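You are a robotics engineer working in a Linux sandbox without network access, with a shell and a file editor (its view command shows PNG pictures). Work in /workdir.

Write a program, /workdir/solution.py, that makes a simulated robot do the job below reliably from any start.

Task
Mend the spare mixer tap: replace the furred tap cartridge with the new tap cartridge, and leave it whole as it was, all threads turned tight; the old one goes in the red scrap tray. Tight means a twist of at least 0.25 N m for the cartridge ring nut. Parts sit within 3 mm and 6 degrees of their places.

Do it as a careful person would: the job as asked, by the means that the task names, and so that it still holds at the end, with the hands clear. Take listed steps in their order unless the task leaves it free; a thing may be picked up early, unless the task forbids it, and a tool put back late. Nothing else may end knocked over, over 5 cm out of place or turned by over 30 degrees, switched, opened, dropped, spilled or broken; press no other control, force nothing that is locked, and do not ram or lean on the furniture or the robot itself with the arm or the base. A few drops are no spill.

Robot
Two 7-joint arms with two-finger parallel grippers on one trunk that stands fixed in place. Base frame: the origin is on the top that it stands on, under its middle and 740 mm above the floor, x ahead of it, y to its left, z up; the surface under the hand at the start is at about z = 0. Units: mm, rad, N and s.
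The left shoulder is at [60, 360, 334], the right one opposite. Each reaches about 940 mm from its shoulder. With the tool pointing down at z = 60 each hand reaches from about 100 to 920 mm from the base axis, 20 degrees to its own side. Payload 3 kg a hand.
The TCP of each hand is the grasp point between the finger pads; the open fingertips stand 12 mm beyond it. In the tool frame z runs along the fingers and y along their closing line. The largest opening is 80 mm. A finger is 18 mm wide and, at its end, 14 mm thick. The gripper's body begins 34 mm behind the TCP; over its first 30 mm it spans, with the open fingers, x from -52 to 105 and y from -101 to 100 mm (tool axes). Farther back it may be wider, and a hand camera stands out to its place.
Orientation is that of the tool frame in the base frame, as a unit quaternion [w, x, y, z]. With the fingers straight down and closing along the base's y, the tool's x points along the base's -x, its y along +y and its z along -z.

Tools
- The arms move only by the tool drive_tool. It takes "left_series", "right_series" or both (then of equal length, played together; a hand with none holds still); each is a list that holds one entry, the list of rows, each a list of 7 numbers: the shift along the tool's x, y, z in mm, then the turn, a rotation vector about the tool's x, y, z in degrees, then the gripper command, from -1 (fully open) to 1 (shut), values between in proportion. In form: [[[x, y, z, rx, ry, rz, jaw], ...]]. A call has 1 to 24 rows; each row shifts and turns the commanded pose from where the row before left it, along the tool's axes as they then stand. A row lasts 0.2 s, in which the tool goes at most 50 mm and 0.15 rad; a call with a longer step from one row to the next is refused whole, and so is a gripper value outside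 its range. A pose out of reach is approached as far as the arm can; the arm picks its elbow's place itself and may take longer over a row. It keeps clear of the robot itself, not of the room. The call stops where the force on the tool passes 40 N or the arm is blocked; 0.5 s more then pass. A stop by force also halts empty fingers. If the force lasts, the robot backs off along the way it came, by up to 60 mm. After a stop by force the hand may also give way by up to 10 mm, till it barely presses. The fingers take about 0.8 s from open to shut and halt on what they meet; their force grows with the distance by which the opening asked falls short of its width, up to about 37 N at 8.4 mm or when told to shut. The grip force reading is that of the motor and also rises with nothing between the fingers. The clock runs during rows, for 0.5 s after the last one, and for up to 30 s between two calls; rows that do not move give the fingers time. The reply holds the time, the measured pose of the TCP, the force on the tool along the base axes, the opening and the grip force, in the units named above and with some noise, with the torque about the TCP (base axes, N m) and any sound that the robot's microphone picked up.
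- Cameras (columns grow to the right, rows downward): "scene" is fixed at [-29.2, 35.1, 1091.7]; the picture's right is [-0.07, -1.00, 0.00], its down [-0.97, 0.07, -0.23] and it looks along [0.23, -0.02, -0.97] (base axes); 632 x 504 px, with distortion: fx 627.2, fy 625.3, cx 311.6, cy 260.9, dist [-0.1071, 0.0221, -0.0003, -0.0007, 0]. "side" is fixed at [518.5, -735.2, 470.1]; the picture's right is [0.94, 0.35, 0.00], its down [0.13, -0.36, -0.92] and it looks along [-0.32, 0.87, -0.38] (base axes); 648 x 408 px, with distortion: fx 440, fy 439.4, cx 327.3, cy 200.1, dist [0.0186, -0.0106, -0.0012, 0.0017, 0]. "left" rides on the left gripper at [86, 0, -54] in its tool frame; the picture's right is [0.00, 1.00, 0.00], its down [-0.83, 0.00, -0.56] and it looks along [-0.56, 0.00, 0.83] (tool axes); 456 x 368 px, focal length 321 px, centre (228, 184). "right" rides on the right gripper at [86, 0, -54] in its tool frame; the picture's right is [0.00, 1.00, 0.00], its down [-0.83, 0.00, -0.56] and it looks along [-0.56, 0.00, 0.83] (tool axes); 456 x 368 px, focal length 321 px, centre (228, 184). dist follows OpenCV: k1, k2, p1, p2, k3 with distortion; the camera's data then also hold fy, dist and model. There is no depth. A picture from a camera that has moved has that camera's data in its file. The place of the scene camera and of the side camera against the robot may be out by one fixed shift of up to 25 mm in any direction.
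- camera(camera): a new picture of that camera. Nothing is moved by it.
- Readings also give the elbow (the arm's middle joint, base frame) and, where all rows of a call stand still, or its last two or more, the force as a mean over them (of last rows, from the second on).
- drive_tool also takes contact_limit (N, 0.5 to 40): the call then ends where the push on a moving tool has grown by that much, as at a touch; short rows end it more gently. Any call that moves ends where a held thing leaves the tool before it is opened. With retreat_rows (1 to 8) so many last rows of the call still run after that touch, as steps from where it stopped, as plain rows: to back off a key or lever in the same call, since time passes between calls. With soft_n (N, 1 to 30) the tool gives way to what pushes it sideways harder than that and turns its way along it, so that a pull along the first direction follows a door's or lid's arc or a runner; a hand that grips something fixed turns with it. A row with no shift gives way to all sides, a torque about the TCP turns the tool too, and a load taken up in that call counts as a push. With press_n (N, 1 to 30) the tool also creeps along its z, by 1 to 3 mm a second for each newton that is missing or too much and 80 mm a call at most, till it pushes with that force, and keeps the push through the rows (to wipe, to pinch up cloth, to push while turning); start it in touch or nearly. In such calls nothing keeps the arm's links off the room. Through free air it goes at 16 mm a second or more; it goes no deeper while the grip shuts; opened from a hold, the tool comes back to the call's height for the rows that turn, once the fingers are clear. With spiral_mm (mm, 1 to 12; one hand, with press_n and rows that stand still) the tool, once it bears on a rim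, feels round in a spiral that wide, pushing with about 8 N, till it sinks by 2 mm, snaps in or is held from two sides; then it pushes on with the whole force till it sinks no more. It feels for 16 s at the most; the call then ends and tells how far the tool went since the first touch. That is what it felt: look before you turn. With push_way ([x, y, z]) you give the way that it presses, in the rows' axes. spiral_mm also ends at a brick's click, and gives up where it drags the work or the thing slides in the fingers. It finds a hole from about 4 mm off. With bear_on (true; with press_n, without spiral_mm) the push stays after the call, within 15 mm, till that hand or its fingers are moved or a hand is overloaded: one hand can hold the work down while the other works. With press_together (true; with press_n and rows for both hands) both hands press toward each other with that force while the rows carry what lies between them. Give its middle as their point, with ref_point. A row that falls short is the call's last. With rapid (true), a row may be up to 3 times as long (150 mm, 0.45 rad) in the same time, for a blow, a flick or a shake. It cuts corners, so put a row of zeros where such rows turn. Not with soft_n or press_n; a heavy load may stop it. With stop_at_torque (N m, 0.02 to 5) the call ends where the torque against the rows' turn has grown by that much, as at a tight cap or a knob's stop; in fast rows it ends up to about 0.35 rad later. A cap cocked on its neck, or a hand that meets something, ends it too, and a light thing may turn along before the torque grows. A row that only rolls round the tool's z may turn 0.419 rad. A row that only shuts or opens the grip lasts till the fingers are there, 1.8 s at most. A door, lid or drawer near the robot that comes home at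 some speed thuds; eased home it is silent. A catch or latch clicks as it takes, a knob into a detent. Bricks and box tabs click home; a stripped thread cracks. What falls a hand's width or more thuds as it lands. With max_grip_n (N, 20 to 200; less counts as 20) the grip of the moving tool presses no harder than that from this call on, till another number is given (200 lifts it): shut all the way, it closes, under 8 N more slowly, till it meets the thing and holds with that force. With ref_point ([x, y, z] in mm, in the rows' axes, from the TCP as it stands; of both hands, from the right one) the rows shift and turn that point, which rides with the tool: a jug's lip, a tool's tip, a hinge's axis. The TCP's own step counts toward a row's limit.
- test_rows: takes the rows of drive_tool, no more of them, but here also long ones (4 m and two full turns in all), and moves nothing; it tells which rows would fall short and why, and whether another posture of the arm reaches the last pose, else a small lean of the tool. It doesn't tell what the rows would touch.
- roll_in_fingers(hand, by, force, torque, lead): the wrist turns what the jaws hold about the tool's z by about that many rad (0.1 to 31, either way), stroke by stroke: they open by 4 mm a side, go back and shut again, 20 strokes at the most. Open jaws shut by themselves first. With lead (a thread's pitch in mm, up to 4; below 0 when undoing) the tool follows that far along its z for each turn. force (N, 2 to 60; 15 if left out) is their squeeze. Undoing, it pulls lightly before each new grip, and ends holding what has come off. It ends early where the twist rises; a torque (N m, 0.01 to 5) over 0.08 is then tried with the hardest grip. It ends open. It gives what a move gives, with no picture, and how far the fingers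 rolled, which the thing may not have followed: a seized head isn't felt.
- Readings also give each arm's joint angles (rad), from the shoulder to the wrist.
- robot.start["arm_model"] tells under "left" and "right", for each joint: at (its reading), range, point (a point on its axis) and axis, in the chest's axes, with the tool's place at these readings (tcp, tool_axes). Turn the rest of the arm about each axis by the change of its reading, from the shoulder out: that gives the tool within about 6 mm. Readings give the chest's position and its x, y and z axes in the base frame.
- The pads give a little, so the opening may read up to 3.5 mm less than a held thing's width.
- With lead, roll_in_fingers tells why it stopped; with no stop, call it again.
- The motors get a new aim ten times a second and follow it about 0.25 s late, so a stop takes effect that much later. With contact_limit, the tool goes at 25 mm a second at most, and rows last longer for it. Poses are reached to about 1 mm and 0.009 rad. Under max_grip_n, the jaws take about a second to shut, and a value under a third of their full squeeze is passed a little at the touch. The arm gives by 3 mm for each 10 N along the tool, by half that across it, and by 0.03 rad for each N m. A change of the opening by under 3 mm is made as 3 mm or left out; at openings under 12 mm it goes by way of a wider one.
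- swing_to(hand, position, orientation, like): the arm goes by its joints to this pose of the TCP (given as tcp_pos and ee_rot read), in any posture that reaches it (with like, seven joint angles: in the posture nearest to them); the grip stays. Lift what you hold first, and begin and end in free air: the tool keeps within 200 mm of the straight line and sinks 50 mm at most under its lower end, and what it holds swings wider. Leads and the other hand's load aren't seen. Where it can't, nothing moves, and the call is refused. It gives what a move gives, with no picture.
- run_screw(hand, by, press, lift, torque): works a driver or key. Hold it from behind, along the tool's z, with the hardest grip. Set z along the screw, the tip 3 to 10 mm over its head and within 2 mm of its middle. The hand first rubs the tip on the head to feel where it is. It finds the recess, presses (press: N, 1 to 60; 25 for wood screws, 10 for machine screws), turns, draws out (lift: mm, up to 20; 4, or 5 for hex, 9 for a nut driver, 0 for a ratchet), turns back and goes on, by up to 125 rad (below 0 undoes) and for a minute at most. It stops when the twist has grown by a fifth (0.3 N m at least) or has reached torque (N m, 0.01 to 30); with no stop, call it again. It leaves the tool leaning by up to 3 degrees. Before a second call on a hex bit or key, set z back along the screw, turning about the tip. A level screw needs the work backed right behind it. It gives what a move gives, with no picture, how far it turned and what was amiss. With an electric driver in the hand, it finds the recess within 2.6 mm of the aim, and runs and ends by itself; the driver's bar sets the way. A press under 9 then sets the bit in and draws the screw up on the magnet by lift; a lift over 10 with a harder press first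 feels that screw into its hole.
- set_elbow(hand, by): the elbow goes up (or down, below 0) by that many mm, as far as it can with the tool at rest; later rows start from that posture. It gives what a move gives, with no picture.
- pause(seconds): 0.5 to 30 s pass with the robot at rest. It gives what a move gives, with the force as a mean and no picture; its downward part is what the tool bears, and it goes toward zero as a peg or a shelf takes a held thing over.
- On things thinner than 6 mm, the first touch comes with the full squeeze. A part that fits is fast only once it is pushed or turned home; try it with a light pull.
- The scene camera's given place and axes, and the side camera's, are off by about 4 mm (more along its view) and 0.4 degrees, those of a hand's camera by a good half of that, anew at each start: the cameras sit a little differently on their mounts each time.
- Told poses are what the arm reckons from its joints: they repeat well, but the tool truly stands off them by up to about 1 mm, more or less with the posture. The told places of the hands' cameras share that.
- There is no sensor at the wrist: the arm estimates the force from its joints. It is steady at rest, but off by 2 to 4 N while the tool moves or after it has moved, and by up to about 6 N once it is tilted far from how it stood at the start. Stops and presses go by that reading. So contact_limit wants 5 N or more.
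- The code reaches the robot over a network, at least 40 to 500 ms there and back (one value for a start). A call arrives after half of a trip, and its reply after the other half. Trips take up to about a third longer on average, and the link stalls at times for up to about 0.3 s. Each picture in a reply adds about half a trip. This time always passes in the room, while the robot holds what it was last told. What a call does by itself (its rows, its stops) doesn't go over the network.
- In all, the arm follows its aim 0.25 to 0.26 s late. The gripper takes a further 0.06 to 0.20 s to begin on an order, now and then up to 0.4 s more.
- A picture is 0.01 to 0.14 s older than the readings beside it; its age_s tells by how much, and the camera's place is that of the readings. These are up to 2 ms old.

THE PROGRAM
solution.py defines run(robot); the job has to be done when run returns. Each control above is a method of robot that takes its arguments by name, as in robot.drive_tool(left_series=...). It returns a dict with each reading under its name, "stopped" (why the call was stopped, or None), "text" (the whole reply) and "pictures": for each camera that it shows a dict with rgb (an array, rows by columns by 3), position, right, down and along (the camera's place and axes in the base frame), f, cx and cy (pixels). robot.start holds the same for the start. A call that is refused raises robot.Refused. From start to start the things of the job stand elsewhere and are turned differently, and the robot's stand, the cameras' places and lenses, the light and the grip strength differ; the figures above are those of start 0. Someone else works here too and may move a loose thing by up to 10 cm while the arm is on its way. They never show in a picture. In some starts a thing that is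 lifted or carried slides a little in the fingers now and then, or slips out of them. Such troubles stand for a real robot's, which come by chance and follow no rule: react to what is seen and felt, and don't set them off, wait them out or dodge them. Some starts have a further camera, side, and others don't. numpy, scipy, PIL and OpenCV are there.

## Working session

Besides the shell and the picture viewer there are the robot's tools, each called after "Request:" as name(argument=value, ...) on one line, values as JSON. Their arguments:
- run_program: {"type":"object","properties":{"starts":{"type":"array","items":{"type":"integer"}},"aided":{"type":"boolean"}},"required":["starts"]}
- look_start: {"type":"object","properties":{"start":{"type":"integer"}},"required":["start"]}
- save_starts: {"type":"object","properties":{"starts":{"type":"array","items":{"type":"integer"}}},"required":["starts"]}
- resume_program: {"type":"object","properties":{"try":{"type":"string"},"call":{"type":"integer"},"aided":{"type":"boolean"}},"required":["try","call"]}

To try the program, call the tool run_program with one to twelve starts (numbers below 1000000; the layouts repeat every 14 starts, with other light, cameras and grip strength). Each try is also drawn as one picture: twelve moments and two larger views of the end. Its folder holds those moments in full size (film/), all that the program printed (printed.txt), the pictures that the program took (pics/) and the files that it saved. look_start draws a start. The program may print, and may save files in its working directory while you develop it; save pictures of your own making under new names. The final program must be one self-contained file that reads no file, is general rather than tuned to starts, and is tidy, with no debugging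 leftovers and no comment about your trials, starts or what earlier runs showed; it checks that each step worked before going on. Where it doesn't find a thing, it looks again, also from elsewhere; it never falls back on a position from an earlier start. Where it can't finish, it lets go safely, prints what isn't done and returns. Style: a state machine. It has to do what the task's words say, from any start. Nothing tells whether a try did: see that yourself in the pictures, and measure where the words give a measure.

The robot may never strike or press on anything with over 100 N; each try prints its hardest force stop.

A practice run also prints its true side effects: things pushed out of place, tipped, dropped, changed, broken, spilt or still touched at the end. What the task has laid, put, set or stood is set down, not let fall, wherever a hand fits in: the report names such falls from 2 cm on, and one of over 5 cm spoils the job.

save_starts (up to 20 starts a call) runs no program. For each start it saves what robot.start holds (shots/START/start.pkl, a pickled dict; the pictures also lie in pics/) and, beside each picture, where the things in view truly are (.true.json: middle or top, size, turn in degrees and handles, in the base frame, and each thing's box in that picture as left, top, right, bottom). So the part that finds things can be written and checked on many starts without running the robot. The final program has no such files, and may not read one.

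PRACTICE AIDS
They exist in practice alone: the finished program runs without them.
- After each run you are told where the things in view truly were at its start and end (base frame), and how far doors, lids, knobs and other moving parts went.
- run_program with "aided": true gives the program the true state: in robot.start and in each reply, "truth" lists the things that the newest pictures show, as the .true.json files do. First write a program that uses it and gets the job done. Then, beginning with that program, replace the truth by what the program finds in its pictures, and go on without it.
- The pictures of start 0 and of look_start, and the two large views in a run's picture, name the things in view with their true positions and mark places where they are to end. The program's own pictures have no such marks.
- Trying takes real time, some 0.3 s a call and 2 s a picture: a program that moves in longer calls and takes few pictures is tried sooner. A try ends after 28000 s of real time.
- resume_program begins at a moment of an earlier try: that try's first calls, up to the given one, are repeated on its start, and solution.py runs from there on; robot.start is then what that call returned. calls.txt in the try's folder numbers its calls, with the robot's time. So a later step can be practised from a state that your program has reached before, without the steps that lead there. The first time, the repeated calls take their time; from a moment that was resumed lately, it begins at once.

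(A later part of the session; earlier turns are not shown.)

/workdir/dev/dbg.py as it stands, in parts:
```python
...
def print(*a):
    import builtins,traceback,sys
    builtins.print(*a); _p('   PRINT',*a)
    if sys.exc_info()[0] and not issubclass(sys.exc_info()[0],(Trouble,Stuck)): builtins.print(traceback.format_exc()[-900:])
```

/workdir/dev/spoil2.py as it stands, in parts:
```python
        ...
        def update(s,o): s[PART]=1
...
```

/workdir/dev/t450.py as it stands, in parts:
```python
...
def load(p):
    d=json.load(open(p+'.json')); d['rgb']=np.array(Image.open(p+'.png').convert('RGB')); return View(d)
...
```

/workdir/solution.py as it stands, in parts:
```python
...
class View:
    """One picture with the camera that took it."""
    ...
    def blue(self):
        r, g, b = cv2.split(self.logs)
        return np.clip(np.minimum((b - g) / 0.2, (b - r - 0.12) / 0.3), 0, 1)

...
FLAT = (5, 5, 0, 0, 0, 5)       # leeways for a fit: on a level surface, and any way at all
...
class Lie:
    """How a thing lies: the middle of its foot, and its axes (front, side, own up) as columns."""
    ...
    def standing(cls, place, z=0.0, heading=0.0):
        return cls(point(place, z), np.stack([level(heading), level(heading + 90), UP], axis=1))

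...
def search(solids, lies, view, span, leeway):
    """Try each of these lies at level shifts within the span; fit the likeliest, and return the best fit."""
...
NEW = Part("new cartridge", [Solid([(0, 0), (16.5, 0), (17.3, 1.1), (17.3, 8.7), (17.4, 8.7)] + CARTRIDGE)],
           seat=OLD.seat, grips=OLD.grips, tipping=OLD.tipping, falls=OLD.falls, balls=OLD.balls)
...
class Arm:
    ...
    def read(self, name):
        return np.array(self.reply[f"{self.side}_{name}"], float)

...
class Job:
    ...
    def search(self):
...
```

Request:
run_program(starts=[500,501,502,503,504,505,506,507,508,509,510,511])

```text
start 500: the program ran to its end; ended at 556 s after 342 calls; force stops 0; side effects: none; picture: runs/149_start500/film.png
truly, at the start (base frame, mm): new tap cartridge middle [190.0, 71.0, 34.0], turned 102.0 degrees; cartridge ring nut middle [260.0, 240.0, 96.0], turned -180.0 degrees; mixer lever middle [260.0, 274.0, 129.0], turned -180.0 degrees; scrap dish top [255.0, -260.0, 4.0], turned -90.0 degrees; leaflet middle [551.0, 40.0, 133.0], turned -93.0 degrees; hobby tool box lid middle [684.0, 590.0, 167.0], turned to -0.0 degrees (shut 0.0, open 105.0)
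truly, at the end (base frame, mm): new tap cartridge middle [260.0, 240.0, 95.0], turned 102.0 degrees; cartridge ring nut middle [260.0, 240.0, 96.0], turned -61.0 degrees; mixer lever middle [260.0, 274.0, 129.0], turned 180.0 degrees; furred tap cartridge middle [240.0, -266.0, 38.0], turned 137.0 degrees; scrap dish top [255.0, -260.0, 4.0], turned -90.0 degrees; fourth socket switch middle [809.0, -335.0, 287.0], turned to 7.0 degrees (shut -7.0, open 7.0)
truly, parts that move: hobby tool box lid turns from 0 (shut) to 105 (open) degrees: -0 at the start, -0 to -0 on the way, -0 at the end; fourth socket switch turns from -7 (shut) to 7 (open) degrees: 7 at the start, 7 to 7 on the way, 7 at the end; third socket switch turns from -7 (shut) to 7 (open) degrees: -7 at the start, -7 to -7 on the way, -7 at the end
The tap has its new cartridge, and the old one is in the scrap tray.

start 501: the program ran to its end; ended at 704 s after 403 calls; force stops 1, the hardest at 40 N; side effects: none; picture: runs/149_start501/film.png
truly, at the start (base frame, mm): new tap cartridge middle [280.0, 215.0, 34.0], turned -126.0 degrees; cartridge ring nut middle [354.0, 339.0, 96.0], turned 135.0 degrees; mixer lever middle [377.0, 363.0, 129.0], turned 135.0 degrees; scrap dish top [158.0, 157.0, 4.0], turned -112.0 degrees; leaflet middle [417.0, 32.0, 133.0], turned -151.0 degrees; hobby tool box lid middle [901.0, 287.0, 167.0], turned to -0.0 degrees (shut 0.0, open 105.0)
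truly, at the end (base frame, mm): cartridge ring nut middle [354.0, 339.0, 96.0], turned 128.0 degrees; mixer lever middle [377.0, 364.0, 129.0], turned 136.0 degrees; furred tap cartridge middle [153.0, 175.0, 38.0], turned 57.0 degrees; scrap dish top [158.0, 157.0, 4.0], turned -112.0 degrees; third socket switch middle [356.0, -434.0, 287.0], turned to -7.0 degrees (shut -7.0, open 7.0); leaflet middle [417.0, 32.0, 133.0], turned -151.0 degrees; fourth socket switch middle [335.0, -455.0, 287.0], turned to 7.0 degrees (shut -7.0, open 7.0)
truly, parts that move: hobby tool box lid turns from 0 (shut) to 105 (open) degrees: -0 at the start, -0 to -0 on the way, -0 at the end; third socket switch turns from -7 (shut) to 7 (open) degrees: -7 at the start, -7 to -7 on the way, -7 at the end; fourth socket switch turns from -7 (shut) to 7 (open) degrees: 7 at the start, 7 to 7 on the way, 7 at the end
park: the part has slipped
Looking for the lever.
fetch: the part has slipped
Looking for the old cartridge.
fetch: the part has slipped
Looking for the lever.
The tap has its new cartridge, and the old one is in the scrap tray.

start 502: the program ran to its end; ended at 718 s after 422 calls; force stops 0; side effects: none; picture: runs/149_start502/film.png
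truly, at the start (base frame, mm): new tap cartridge middle [206.0, 60.0, 34.0], turned -70.0 degrees; cartridge ring nut middle [210.0, 290.0, 96.0], turned -180.0 degrees; mixer lever middle [210.0, 324.0, 129.0], turned -180.0 degrees; scrap dish top [205.0, -210.0, 4.0], turned -90.0 degrees; hobby tool box lid middle [634.0, 640.0, 167.0], turned to -0.0 degrees (shut 0.0, open 105.0); leaflet middle [552.0, 187.0, 133.0], turned -91.0 degrees
truly, at the end (base frame, mm): new tap cartridge middle [210.0, 289.0, 95.0], turned -8.0 degrees; cartridge ring nut middle [210.0, 290.0, 97.0], turned -128.0 degrees; mixer lever middle [209.0, 324.0, 129.0], turned -179.0 degrees; furred tap cartridge middle [197.0, -221.0, 38.0], turned 112.0 degrees; scrap dish top [205.0, -210.0, 4.0], turned -90.0 degrees; fourth socket switch middle [759.0, -285.0, 287.0], turned to 7.0 degrees (shut -7.0, open 7.0); third socket switch middle [759.0, -255.0, 287.0], turned to -7.0 degrees (shut -7.0, open 7.0)
truly, parts that move: hobby tool box lid turns from 0 (shut) to 105 (open) degrees: -0 at the start, -0 to -0 on the way, -0 at the end; fourth socket switch turns from -7 (shut) to 7 (open) degrees: 7 at the start, 7 to 7 on the way, 7 at the end; third socket switch turns from -7 (shut) to 7 (open) degrees: -7 at the start, -7 to -7 on the way, -7 at the end
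The tap has its new cartridge, and the old one is in the scrap tray.

start 503: the program ran to its end; ended at 630 s after 346 calls; force stops 0; side effects: none; picture: runs/149_start503/film.png
truly, at the start (base frame, mm): new tap cartridge middle [131.0, 57.0, 34.0], turned -92.0 degrees; cartridge ring nut middle [210.0, 240.0, 96.0], turned 180.0 degrees; mixer lever middle [210.0, 274.0, 129.0], turned 180.0 degrees; scrap dish top [205.0, -260.0, 4.0], turned -90.0 degrees; leaflet middle [552.0, 52.0, 133.0], turned -94.0 degrees; hobby tool box lid middle [634.0, 590.0, 167.0], turned to -0.0 degrees (shut 0.0, open 105.0)
truly, at the end (base frame, mm): new tap cartridge middle [210.0, 240.0, 95.0], turned 166.0 degrees; cartridge ring nut middle [210.0, 240.0, 97.0], turned -47.0 degrees; mixer lever middle [210.0, 274.0, 129.0], turned -180.0 degrees; furred tap cartridge middle [190.0, -268.0, 38.0], turned 99.0 degrees; scrap dish top [205.0, -260.0, 4.0], turned -90.0 degrees
truly, parts that move: hobby tool box lid turns from 0 (shut) to 105 (open) degrees: -0 at the start, -0 to -0 on the way, -0 at the end
The tap has its new cartridge, and the old one is in the scrap tray.

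start 504: the program ran to its end; ended at 644 s after 343 calls; force stops 0; side effects: none; picture: runs/149_start504/film.png
truly, at the start (base frame, mm): new tap cartridge middle [171.0, -4.0, 34.0], turned -99.0 degrees; cartridge ring nut middle [260.0, 240.0, 96.0], turned -180.0 degrees; mixer lever middle [260.0, 274.0, 129.0], turned -180.0 degrees; scrap dish top [255.0, -260.0, 4.0], turned -90.0 degrees; leaflet middle [572.0, 45.0, 133.0], turned -94.0 degrees; hobby tool box lid middle [684.0, 590.0, 167.0], turned to -0.0 degrees (shut 0.0, open 105.0)
truly, at the end (base frame, mm): new tap cartridge middle [260.0, 240.0, 95.0], turned 174.0 degrees; cartridge ring nut middle [260.0, 240.0, 96.0], turned -59.0 degrees; mixer lever middle [260.0, 274.0, 129.0], turned -180.0 degrees; furred tap cartridge middle [249.0, -265.0, 38.0], turned 127.0 degrees; scrap dish top [255.0, -260.0, 4.0], turned -90.0 degrees; fourth socket switch middle [809.0, -335.0, 287.0], turned to 7.0 degrees (shut -7.0, open 7.0); third socket switch middle [809.0, -305.0, 287.0], turned to -7.0 degrees (shut -7.0, open 7.0)
truly, parts that move: hobby tool box lid turns from 0 (shut) to 105 (open) degrees: -0 at the start, -0 to -0 on the way, -0 at the end; third socket switch turns from -7 (shut) to 7 (open) degrees: -7 at the start, -7 to -7 on the way, -7 at the end; fourth socket switch turns from -7 (shut) to 7 (open) degrees: 7 at the start, 7 to 7 on the way, 7 at the end
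The tap has its new cartridge, and the old one is in the scrap tray.

start 505: the program ran to its end; ended at 547 s after 380 calls; force stops 0; side effects: none; picture: runs/149_start505/film.png
truly, at the start (base frame, mm): new tap cartridge middle [250.0, 476.0, 34.0], turned -90.0 degrees; cartridge ring nut middle [354.0, 339.0, 96.0], turned 135.0 degrees; mixer lever middle [377.0, 363.0, 129.0], turned 135.0 degrees; scrap dish top [162.0, 190.0, 4.0], turned 37.0 degrees; leaflet middle [380.0, 26.0, 133.0], turned -134.0 degrees
truly, at the end (base frame, mm): new tap cartridge middle [354.0, 339.0, 95.0], turned -128.0 degrees; cartridge ring nut middle [354.0, 339.0, 96.0], turned -104.0 degrees; mixer lever middle [378.0, 363.0, 129.0], turned 135.0 degrees; furred tap cartridge middle [163.0, 209.0, 38.0], turned 44.0 degrees; scrap dish top [162.0, 190.0, 4.0], turned 37.0 degrees; leaflet middle [380.0, 26.0, 133.0], turned -134.0 degrees
truly, parts that move: hobby tool box lid turns from 0 (shut) to 105 (open) degrees: -0 at the start, -0 to -0 on the way, -0 at the end
The tap has its new cartridge, and the old one is in the scrap tray.

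start 506: the program ran to its end; ended at 630 s after 424 calls; force stops 0; side effects: none; picture: runs/149_start506/film.png
truly, at the start (base frame, mm): new tap cartridge middle [336.0, 303.0, 34.0], turned -82.0 degrees; cartridge ring nut middle [210.0, 290.0, 96.0], turned 180.0 degrees; mixer lever middle [210.0, 324.0, 129.0], turned 180.0 degrees; scrap dish top [205.0, -210.0, 4.0], turned -90.0 degrees; hobby tool box lid middle [634.0, 640.0, 167.0], turned to -0.0 degrees (shut 0.0, open 105.0); leaflet middle [547.0, 103.0, 133.0], turned -82.0 degrees; hobby tool box middle [635.0, 640.0, 62.0], turned -90.0 degrees; third socket switch middle [758.0, -255.0, 287.0], turned to -7.0 degrees (shut -7.0, open 7.0); fourth socket switch middle [758.0, -285.0, 287.0], turned to 7.0 degrees (shut -7.0, open 7.0)
truly, at the end (base frame, mm): new tap cartridge middle [210.0, 290.0, 95.0], turned -153.0 degrees; cartridge ring nut middle [210.0, 290.0, 96.0], turned -127.0 degrees; mixer lever middle [209.0, 324.0, 129.0], turned -178.0 degrees; furred tap cartridge middle [200.0, -216.0, 38.0], turned 105.0 degrees; scrap dish top [205.0, -210.0, 4.0], turned -90.0 degrees; fourth socket switch middle [758.0, -285.0, 287.0], turned to 7.0 degrees (shut -7.0, open 7.0); third socket switch middle [758.0, -255.0, 287.0], turned to -7.0 degrees (shut -7.0, open 7.0)
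truly, parts that move: hobby tool box lid turns from 0 (shut) to 105 (open) degrees: -0 at the start, -0 to -0 on the way, -0 at the end; third socket switch turns from -7 (shut) to 7 (open) degrees: -7 at the start, -7 to -7 on the way, -7 at the end; fourth socket switch turns from -7 (shut) to 7 (open) degrees: 7 at the start, 7 to 7 on the way, 7 at the end
The tap has its new cartridge, and the old one is in the scrap tray.

start 507: the program ran to its end; ended at 687 s after 438 calls; force stops 0; side effects: none; picture: runs/149_start507/film.png
truly, at the start (base frame, mm): new tap cartridge middle [148.0, 132.0, 34.0], turned -26.0 degrees; cartridge ring nut middle [210.0, 290.0, 96.0], turned 180.0 degrees; mixer lever middle [210.0, 324.0, 129.0], turned 180.0 degrees; scrap dish top [205.0, -210.0, 4.0], turned -90.0 degrees; leaflet middle [515.0, 194.0, 133.0], turned -78.0 degrees; hobby tool box lid middle [634.0, 640.0, 167.0], turned to -0.0 degrees (shut 0.0, open 105.0); hobby tool box middle [635.0, 640.0, 62.0], turned -90.0 degrees
truly, at the end (base frame, mm): new tap cartridge middle [210.0, 290.0, 95.0], turned 19.0 degrees; cartridge ring nut middle [210.0, 290.0, 96.0], turned -135.0 degrees; mixer lever middle [210.0, 324.0, 129.0], turned 179.0 degrees; furred tap cartridge middle [193.0, -221.0, 38.0], turned 113.0 degrees; scrap dish top [205.0, -210.0, 4.0], turned -90.0 degrees; fourth socket switch middle [758.0, -285.0, 287.0], turned to 7.0 degrees (shut -7.0, open 7.0); third socket switch middle [758.0, -255.0, 287.0], turned to -7.0 degrees (shut -7.0, open 7.0)
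truly, parts that move: hobby tool box lid turns from 0 (shut) to 105 (open) degrees: -0 at the start, -0 to -0 on the way, -0 at the end; fourth socket switch turns from -7 (shut) to 7 (open) degrees: 7 at the start, 7 to 7 on the way, 7 at the end; third socket switch turns from -7 (shut) to 7 (open) degrees: -7 at the start, -7 to -7 on the way, -7 at the end
The tap has its new cartridge, and the old one is in the scrap tray.

start 508: the program ran to its end; ended at 767 s after 422 calls; force stops 0; side effects: none; picture: runs/149_start508/film.png
truly, at the start (base frame, mm): new tap cartridge middle [216.0, 175.0, 34.0], turned -125.0 degrees; cartridge ring nut middle [210.0, 290.0, 96.0], turned 180.0 degrees; mixer lever middle [210.0, 324.0, 129.0], turned 180.0 degrees; scrap dish top [205.0, -210.0, 4.0], turned -90.0 degrees; leaflet middle [576.0, 159.0, 133.0], turned -79.0 degrees; hobby tool box lid middle [634.0, 640.0, 167.0], turned to -0.0 degrees (shut 0.0, open 105.0)
truly, at the end (base frame, mm): new tap cartridge middle [211.0, 290.0, 95.0], turned -77.0 degrees; cartridge ring nut middle [210.0, 290.0, 96.0], turned -112.0 degrees; mixer lever middle [210.0, 324.0, 129.0], turned -180.0 degrees; furred tap cartridge middle [200.0, -221.0, 38.0], turned 18.0 degrees; scrap dish top [205.0, -210.0, 4.0], turned -90.0 degrees; fourth socket switch middle [758.0, -285.0, 287.0], turned to 7.0 degrees (shut -7.0, open 7.0); third socket switch middle [758.0, -255.0, 287.0], turned to -7.0 degrees (shut -7.0, open 7.0)
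truly, parts that move: hobby tool box lid turns from 0 (shut) to 105 (open) degrees: -0 at the start, -0 to -0 on the way, -0 at the end; fourth socket switch turns from -7 (shut) to 7 (open) degrees: 7 at the start, 7 to 7 on the way, 7 at the end; third socket switch turns from -7 (shut) to 7 (open) degrees: -7 at the start, -7 to -7 on the way, -7 at the end
The tap has its new cartridge, and the old one is in the scrap tray.

start 509: the program ran to its end; ended at 627 s after 365 calls; force stops 0; side effects: none; picture: runs/149_start509/film.png
truly, at the start (base frame, mm): new tap cartridge middle [128.0, 31.0, 34.0], turned 96.0 degrees; cartridge ring nut middle [260.0, 240.0, 96.0], turned 180.0 degrees; mixer lever middle [260.0, 274.0, 129.0], turned 180.0 degrees; scrap dish top [255.0, -260.0, 4.0], turned -90.0 degrees; hobby tool box lid middle [684.0, 590.0, 167.0], turned to -0.0 degrees (shut 0.0, open 105.0); leaflet middle [632.0, 127.0, 133.0], turned -105.0 degrees; hobby tool box middle [685.0, 590.0, 62.0], turned -90.0 degrees
truly, at the end (base frame, mm): new tap cartridge middle [260.0, 240.0, 95.0], turned -68.0 degrees; cartridge ring nut middle [260.0, 240.0, 96.0], turned -60.0 degrees; mixer lever middle [260.0, 274.0, 129.0], turned -180.0 degrees; furred tap cartridge middle [243.0, -263.0, 38.0], turned 100.0 degrees; scrap dish top [255.0, -260.0, 4.0], turned -90.0 degrees; fourth socket switch middle [808.0, -335.0, 287.0], turned to 7.0 degrees (shut -7.0, open 7.0); third socket switch middle [808.0, -305.0, 287.0], turned to -7.0 degrees (shut -7.0, open 7.0)
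truly, parts that move: hobby tool box lid turns from 0 (shut) to 105 (open) degrees: -0 at the start, -0 to -0 on the way, -0 at the end; fourth socket switch turns from -7 (shut) to 7 (open) degrees: 7 at the start, 7 to 7 on the way, 7 at the end; third socket switch turns from -7 (shut) to 7 (open) degrees: -7 at the start, -7 to -7 on the way, -7 at the end
Looking for the new cartridge.
fetch: the fingers closed to 0 mm, not on the new cartridge
The tap has its new cartridge, and the old one is in the scrap tray.

start 510: the program ran to its end; ended at 595 s after 333 calls; force stops 0; side effects: none; picture: runs/149_start510/film.png
truly, at the start (base frame, mm): new tap cartridge middle [193.0, -54.0, 34.0], turned -52.0 degrees; cartridge ring nut middle [260.0, 140.0, 96.0], turned -180.0 degrees; mixer lever middle [260.0, 174.0, 129.0], turned -180.0 degrees; scrap dish top [255.0, -360.0, 4.0], turned -90.0 degrees; third socket switch middle [809.0, -405.0, 287.0], turned to -7.0 degrees (shut -7.0, open 7.0); fourth socket switch middle [809.0, -435.0, 287.0], turned to 7.0 degrees (shut -7.0, open 7.0); leaflet middle [564.0, 37.0, 133.0], turned -98.0 degrees; hobby tool box lid middle [684.0, 490.0, 167.0], turned to -0.0 degrees (shut 0.0, open 105.0)
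truly, at the end (base frame, mm): new tap cartridge middle [260.0, 140.0, 95.0], turned -114.0 degrees; cartridge ring nut middle [260.0, 140.0, 96.0], turned -76.0 degrees; mixer lever middle [259.0, 174.0, 129.0], turned -179.0 degrees; furred tap cartridge middle [241.0, -356.0, 38.0], turned 108.0 degrees; scrap dish top [255.0, -360.0, 4.0], turned -90.0 degrees; fourth socket switch middle [809.0, -435.0, 287.0], turned to 7.0 degrees (shut -7.0, open 7.0); third socket switch middle [809.0, -405.0, 287.0], turned to -7.0 degrees (shut -7.0, open 7.0)
truly, parts that move: third socket switch turns from -7 (shut) to 7 (open) degrees: -7 at the start, -7 to -7 on the way, -7 at the end; fourth socket switch turns from -7 (shut) to 7 (open) degrees: 7 at the start, 7 to 7 on the way, 7 at the end; hobby tool box lid turns from 0 (shut) to 105 (open) degrees: -0 at the start, -0 to -0 on the way, -0 at the end
The tap has its new cartridge, and the old one is in the scrap tray.

start 511: the program ran to its end; ended at 537 s after 331 calls; force stops 0; side effects: none; picture: runs/149_start511/film.png
truly, at the start (base frame, mm): new tap cartridge middle [103.0, 79.0, 34.0], turned 28.0 degrees; cartridge ring nut middle [260.0, 140.0, 96.0], turned -180.0 degrees; mixer lever middle [260.0, 174.0, 129.0], turned -180.0 degrees; scrap dish top [255.0, -360.0, 4.0], turned -90.0 degrees; hobby tool box lid middle [684.0, 490.0, 167.0], turned to -0.0 degrees (shut 0.0, open 105.0); leaflet middle [553.0, -47.0, 133.0], turned -87.0 degrees; hobby tool box middle [685.0, 490.0, 62.0], turned -90.0 degrees
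truly, at the end (base frame, mm): new tap cartridge middle [261.0, 140.0, 95.0], turned -106.0 degrees; cartridge ring nut middle [260.0, 140.0, 97.0], turned -59.0 degrees; mixer lever middle [260.0, 174.0, 130.0], turned -179.0 degrees; furred tap cartridge middle [242.0, -362.0, 38.0], turned 110.0 degrees; scrap dish top [255.0, -360.0, 4.0], turned -90.0 degrees; fourth socket switch middle [809.0, -435.0, 287.0], turned to 7.0 degrees (shut -7.0, open 7.0)
truly, parts that move: hobby tool box lid turns from 0 (shut) to 105 (open) degrees: -0 at the start, -0 to -0 on the way, -0 at the end; fourth socket switch turns from -7 (shut) to 7 (open) degrees: 7 at the start, 7 to 7 on the way, 7 at the end
The tap has its new cartridge, and the old one is in the scrap tray.
```

```bash
cd /workdir && python3 - <<'E'
import cv2,json,numpy as np,glob
def pics(run):
    fs=sorted(glob.glob(f'runs/{run}/pics/*.png'),key=lambda f:int(f.split('/')[-1].split('_')[0]))
    return [(f,json.load(open(f[:-4]+'.json'))) for f in fs if 'scene' not in f and 'side' not in f and '/000' not in f]
def sheet(items,out,cols=6):
    ims=[]
    for f,j in items:
        im=cv2.resize(cv2.imread(f),(304,245)); cv2.putText(im,f.split('/')[-1][:-4]+' '+str(np.round(j['position']).astype(int).tolist()),(3,14),0,0.42,(0,255,255),1); ims.append(im)
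    while len(ims)%cols: ims.append(ims[0]*0)
    cv2.imwrite(out,np.vstack([np.hstack(ims[i:i+cols]) for i in range(0,len(ims),cols)]))
p=pics('149_start501'); print(len(p)); sheet(p[-24:],'/tmp/a.png')
p=pics('149_start509'); print(len(p)); sheet(p[17:29],'/tmp/b.png')
E
```

```text
46
40
```

View /tmp/a.png

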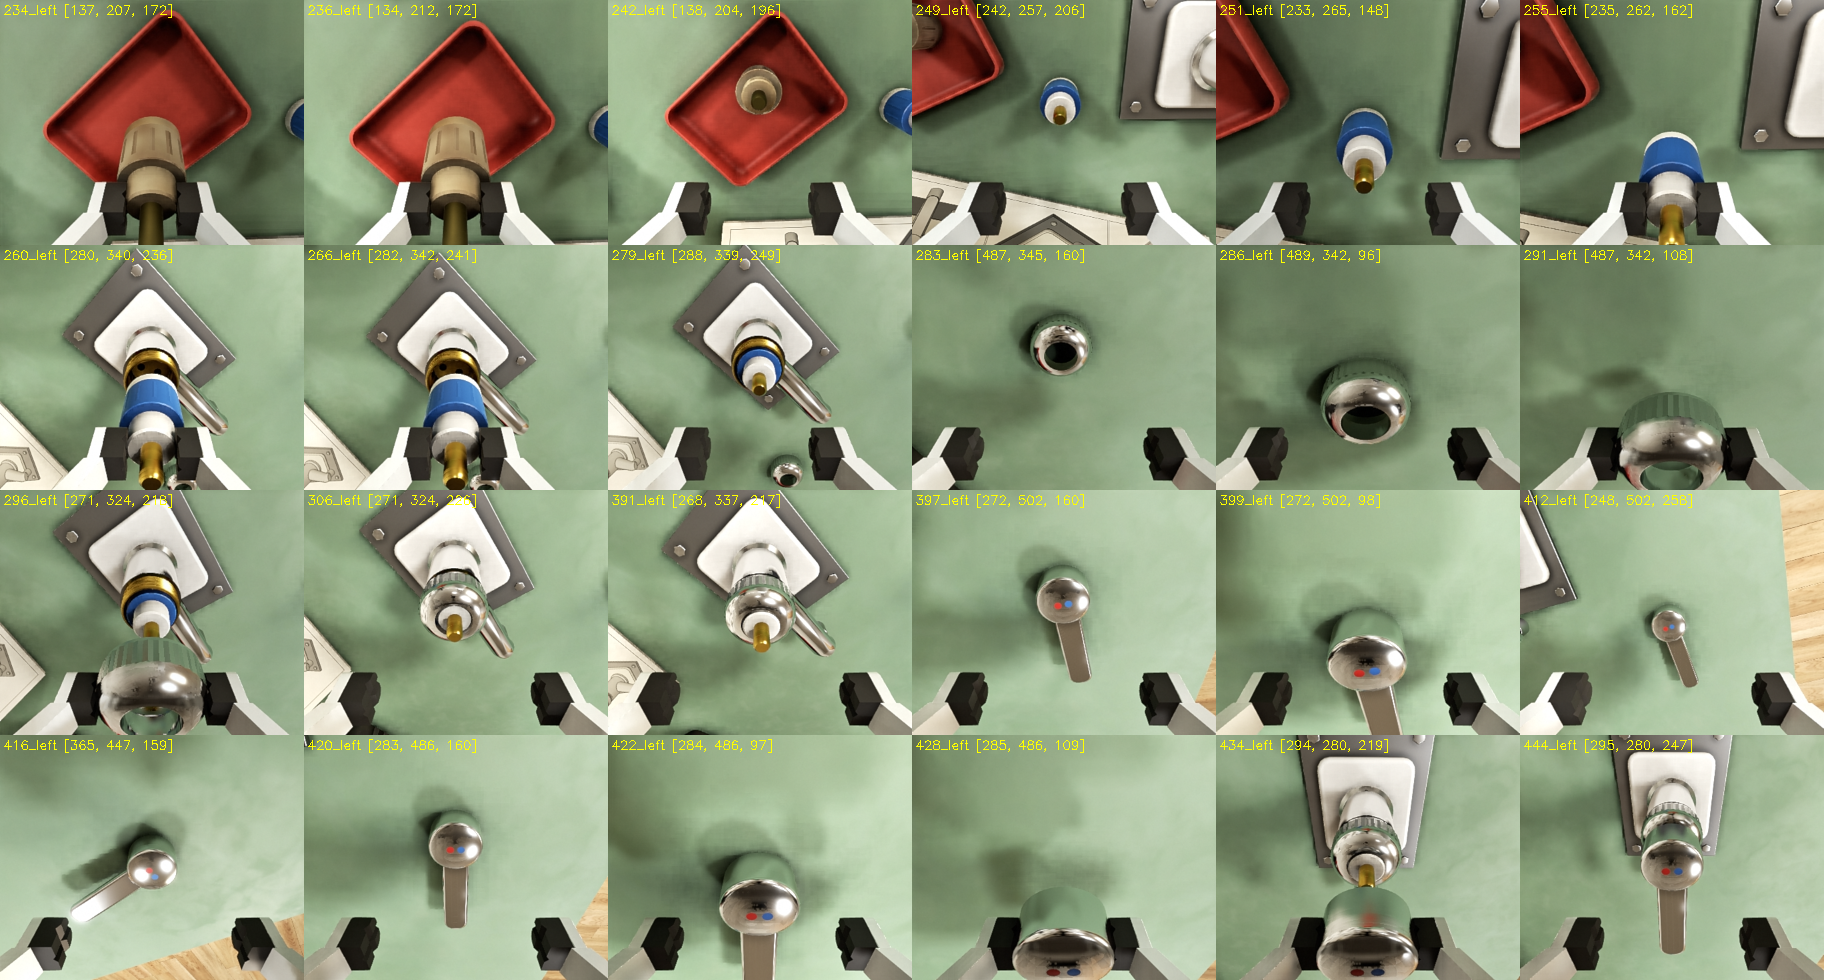

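View /tmp/b.png

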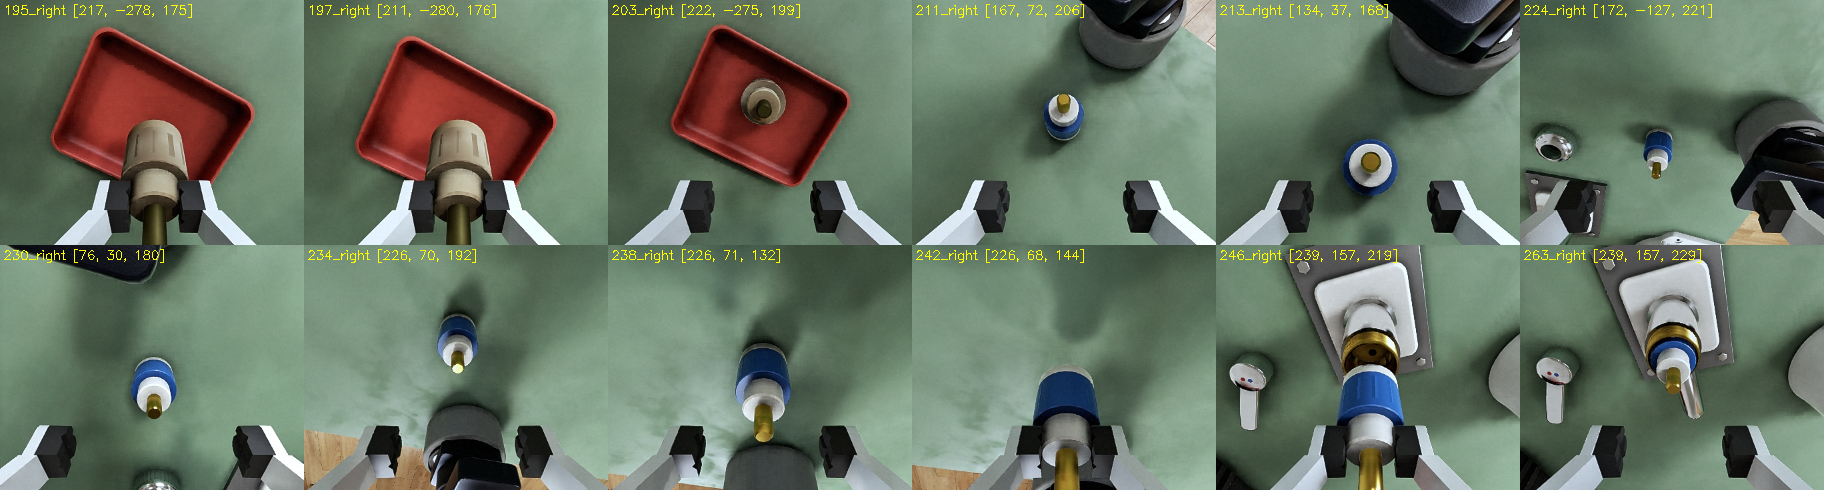

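```bash
cd /workdir && python3 - <<'E'
import cv2,json,numpy as np,glob
G={'__name__':'sol'}; exec(open('solution.py').read(),G); globals().update({k:v for k,v in G.items() if not k.startswith('__')})
np.set_printoptions(precision=1,suppress=True)
def view(f):
    j=json.load(open(f[:-4]+'.json')); j['rgb']=cv2.imread(f)[...,::-1].copy(); return View(j),j
for run in ('149_start509','143_start481','146_start495'):
    fs=sorted(glob.glob(f'runs/{run}/pics/*right.png'),key=lambda f:int(f.split('/')[-1].split('_')[0]))
    print(run)
    for f in fs:
        v,j=view(f)
        if v.blue.sum()<400 or j['position'][1]>130 or j['position'][1]<-200 or j['position'][2]>230: continue
        r=search(NEW.solids,[Lie.standing((128,31))],v,40,FLAT); r2=search(NEW.solids,[Lie.standing((128,31))],v,14,FLAT)
        print(' ',f.split('/')[-1],np.array(j['position']),np.array(j['along'])*100,r.lie.foot,round(r.share,2),r2.lie.foot,round(r2.share,2))
E
grep -n "" runs/149_start509/calls.txt | sed -n 168,200p | cut -d: -f2 | tr '\n' ';'
```

```text
149_start509
  211_right.png [166.8  71.9 206. ] [-19.4 -18.9 -96.2] [126.6  32.1   0. ] 0.5 [126.6  32.1   0. ] 0.5
  213_right.png [134.2  37.1 168. ] [-19.4 -19.  -96.2] [126.2  31.5   0. ] 0.5 [126.2  31.5   0. ] 0.5
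  224_right.png [ 171.9 -126.9  221.1] [-14.9  54.4 -82.6] [141.8  46.9   0. ] 0.5 [141.8  46.9   0. ] 0.49
  230_right.png [ 76.5  29.6 179.9] [ 31.4   8.5 -94.6] [142.7  49.1   0. ] 0.55 [136.   46.8   0. ] 0.26
  234_right.png [225.5  70.2 191.5] [-54.1 -14.5 -82.9] [143.   46.6   0. ] 0.5 [143.   46.6   0. ] 0.5
  238_right.png [226.4  71.2 132. ] [-54.8 -14.6 -82.4] [143.4  47.    0. ] 0.44 [143.4  47.    0. ] 0.44
  242_right.png [226.3  67.6 143.6] [-55.3 -12.8 -82.3] [93.3 35.1  0. ] 0.17 [115.9  41.4   0. ] 0.11
143_start481
  213_right.png [151.1  81.4 205.5] [-13.7 -23.5 -96.2] [126.3  33.2   0. ] 0.48 [126.3  33.3   0. ] 0.48
  218_right.png [131.3  39.8 168.7] [-13.7 -23.5 -96.2] [126.2  33.1   0. ] 0.49 [126.2  33.1   0. ] 0.49
  229_right.png [ 169.6 -125.8  221.3] [-14.6  54.2 -82.8] [140.5  51.8   0. ] 0.54 [140.5  51.8  -0. ] 0.54
  233_right.png [ 74.5  33.2 179.6] [ 31.5   9.  -94.5] [141.6  52.5   0. ] 0.58 [141.5  52.4   0. ] 0.58
  238_right.png [223.7  73.6 190. ] [-54.5 -14.3 -82.6] [141.2  50.1   0. ] 0.55 [141.2  50.1   0. ] 0.55
  241_right.png [223.4  74.5 132.3] [-54.5 -14.2 -82.6] [140.8  50.2   0. ] 0.54 [140.8  50.3   0. ] 0.54
  246_right.png [223.6  74.2 144.1] [-54.1 -14.4 -82.8] [88.  36.5  0. ] 0.17 [112.1  44.    0. ] 0.06
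146_start495
  206_right.png [161.8  72.6 205.7] [-19.4 -19.5 -96.1] [129.1  32.4   0. ] 0.49 [129.1  32.4  -0. ] 0.49
  208_right.png [133.7  38.6 167.5] [-19.4 -19.4 -96.2] [129.3  32.3   0. ] 0.45 [129.3  32.3   0. ] 0.45
  213_right.png [152.3  56.8 189.4] [-19.3 -19.5 -96.2] [87.8  0.8  0. ] 0.09 [132.   16.7   0. ] 0.07
  216_right.png [362.   86.9 189.6] [-13.9 -23.9 -96.1] [163.4  23.9  -0. ] -0.01 [116.6  13.    0. ] 0.02
  224_right.png [375.6 110.  205.3] [-13.8 -23.9 -96.1] [132.6   8.5   0. ] 0.25 [132.    9.7   0. ] 0.24
  228_right.png [331.4  33.6 190.9] [ 27.8  48.7 -82.8] [88. -9.  0.] 0.0 [114.  17.   0.] 0.0
  231_right.png [328.1  35.4 132. ] [ 29.6  47.7 -82.8] [88. -9.  0.] 0.0 [114.  17.   0.] 0.0
  236_right.png [326.2  36.4 144.1] [ 30.8  47.5 -82.4] [88. -9.  0.] 0.0 [114.  17.   0.] 0.0
168 289.6 s drive_tool;169 290.9 s drive_tool;170 292.8 s drive_tool;171 293.9 s drive_tool;172 295.2 s drive_tool;173 295.4 s camera;174 299.2 s drive_tool;175 300.3 s set_elbow;176 300.5 s test_rows;177 303.2 s drive_tool;178 304.6 s set_elbow;179 305.8 s drive_tool;180 305.9 s camera;181 309.6 s drive_tool;182 309.8 s camera;183 312.2 s drive_tool;184 314.8 s drive_tool;185 315.9 s drive_tool;186 317.4 s drive_tool;187 318.9 s drive_tool;188 321.0 s drive_tool;189 322.5 s drive_tool;190 322.7 s test_rows;191 325.4 s drive_tool;192 325.6 s camera;193 328.7 s drive_tool;194 328.9 s test_rows;195 332.1 s drive_tool;196 333.2 s drive_tool;197 333.4 s camera;198 340.5 s drive_tool;199 340.7 s test_rows;200 346.0 s drive_tool;
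```

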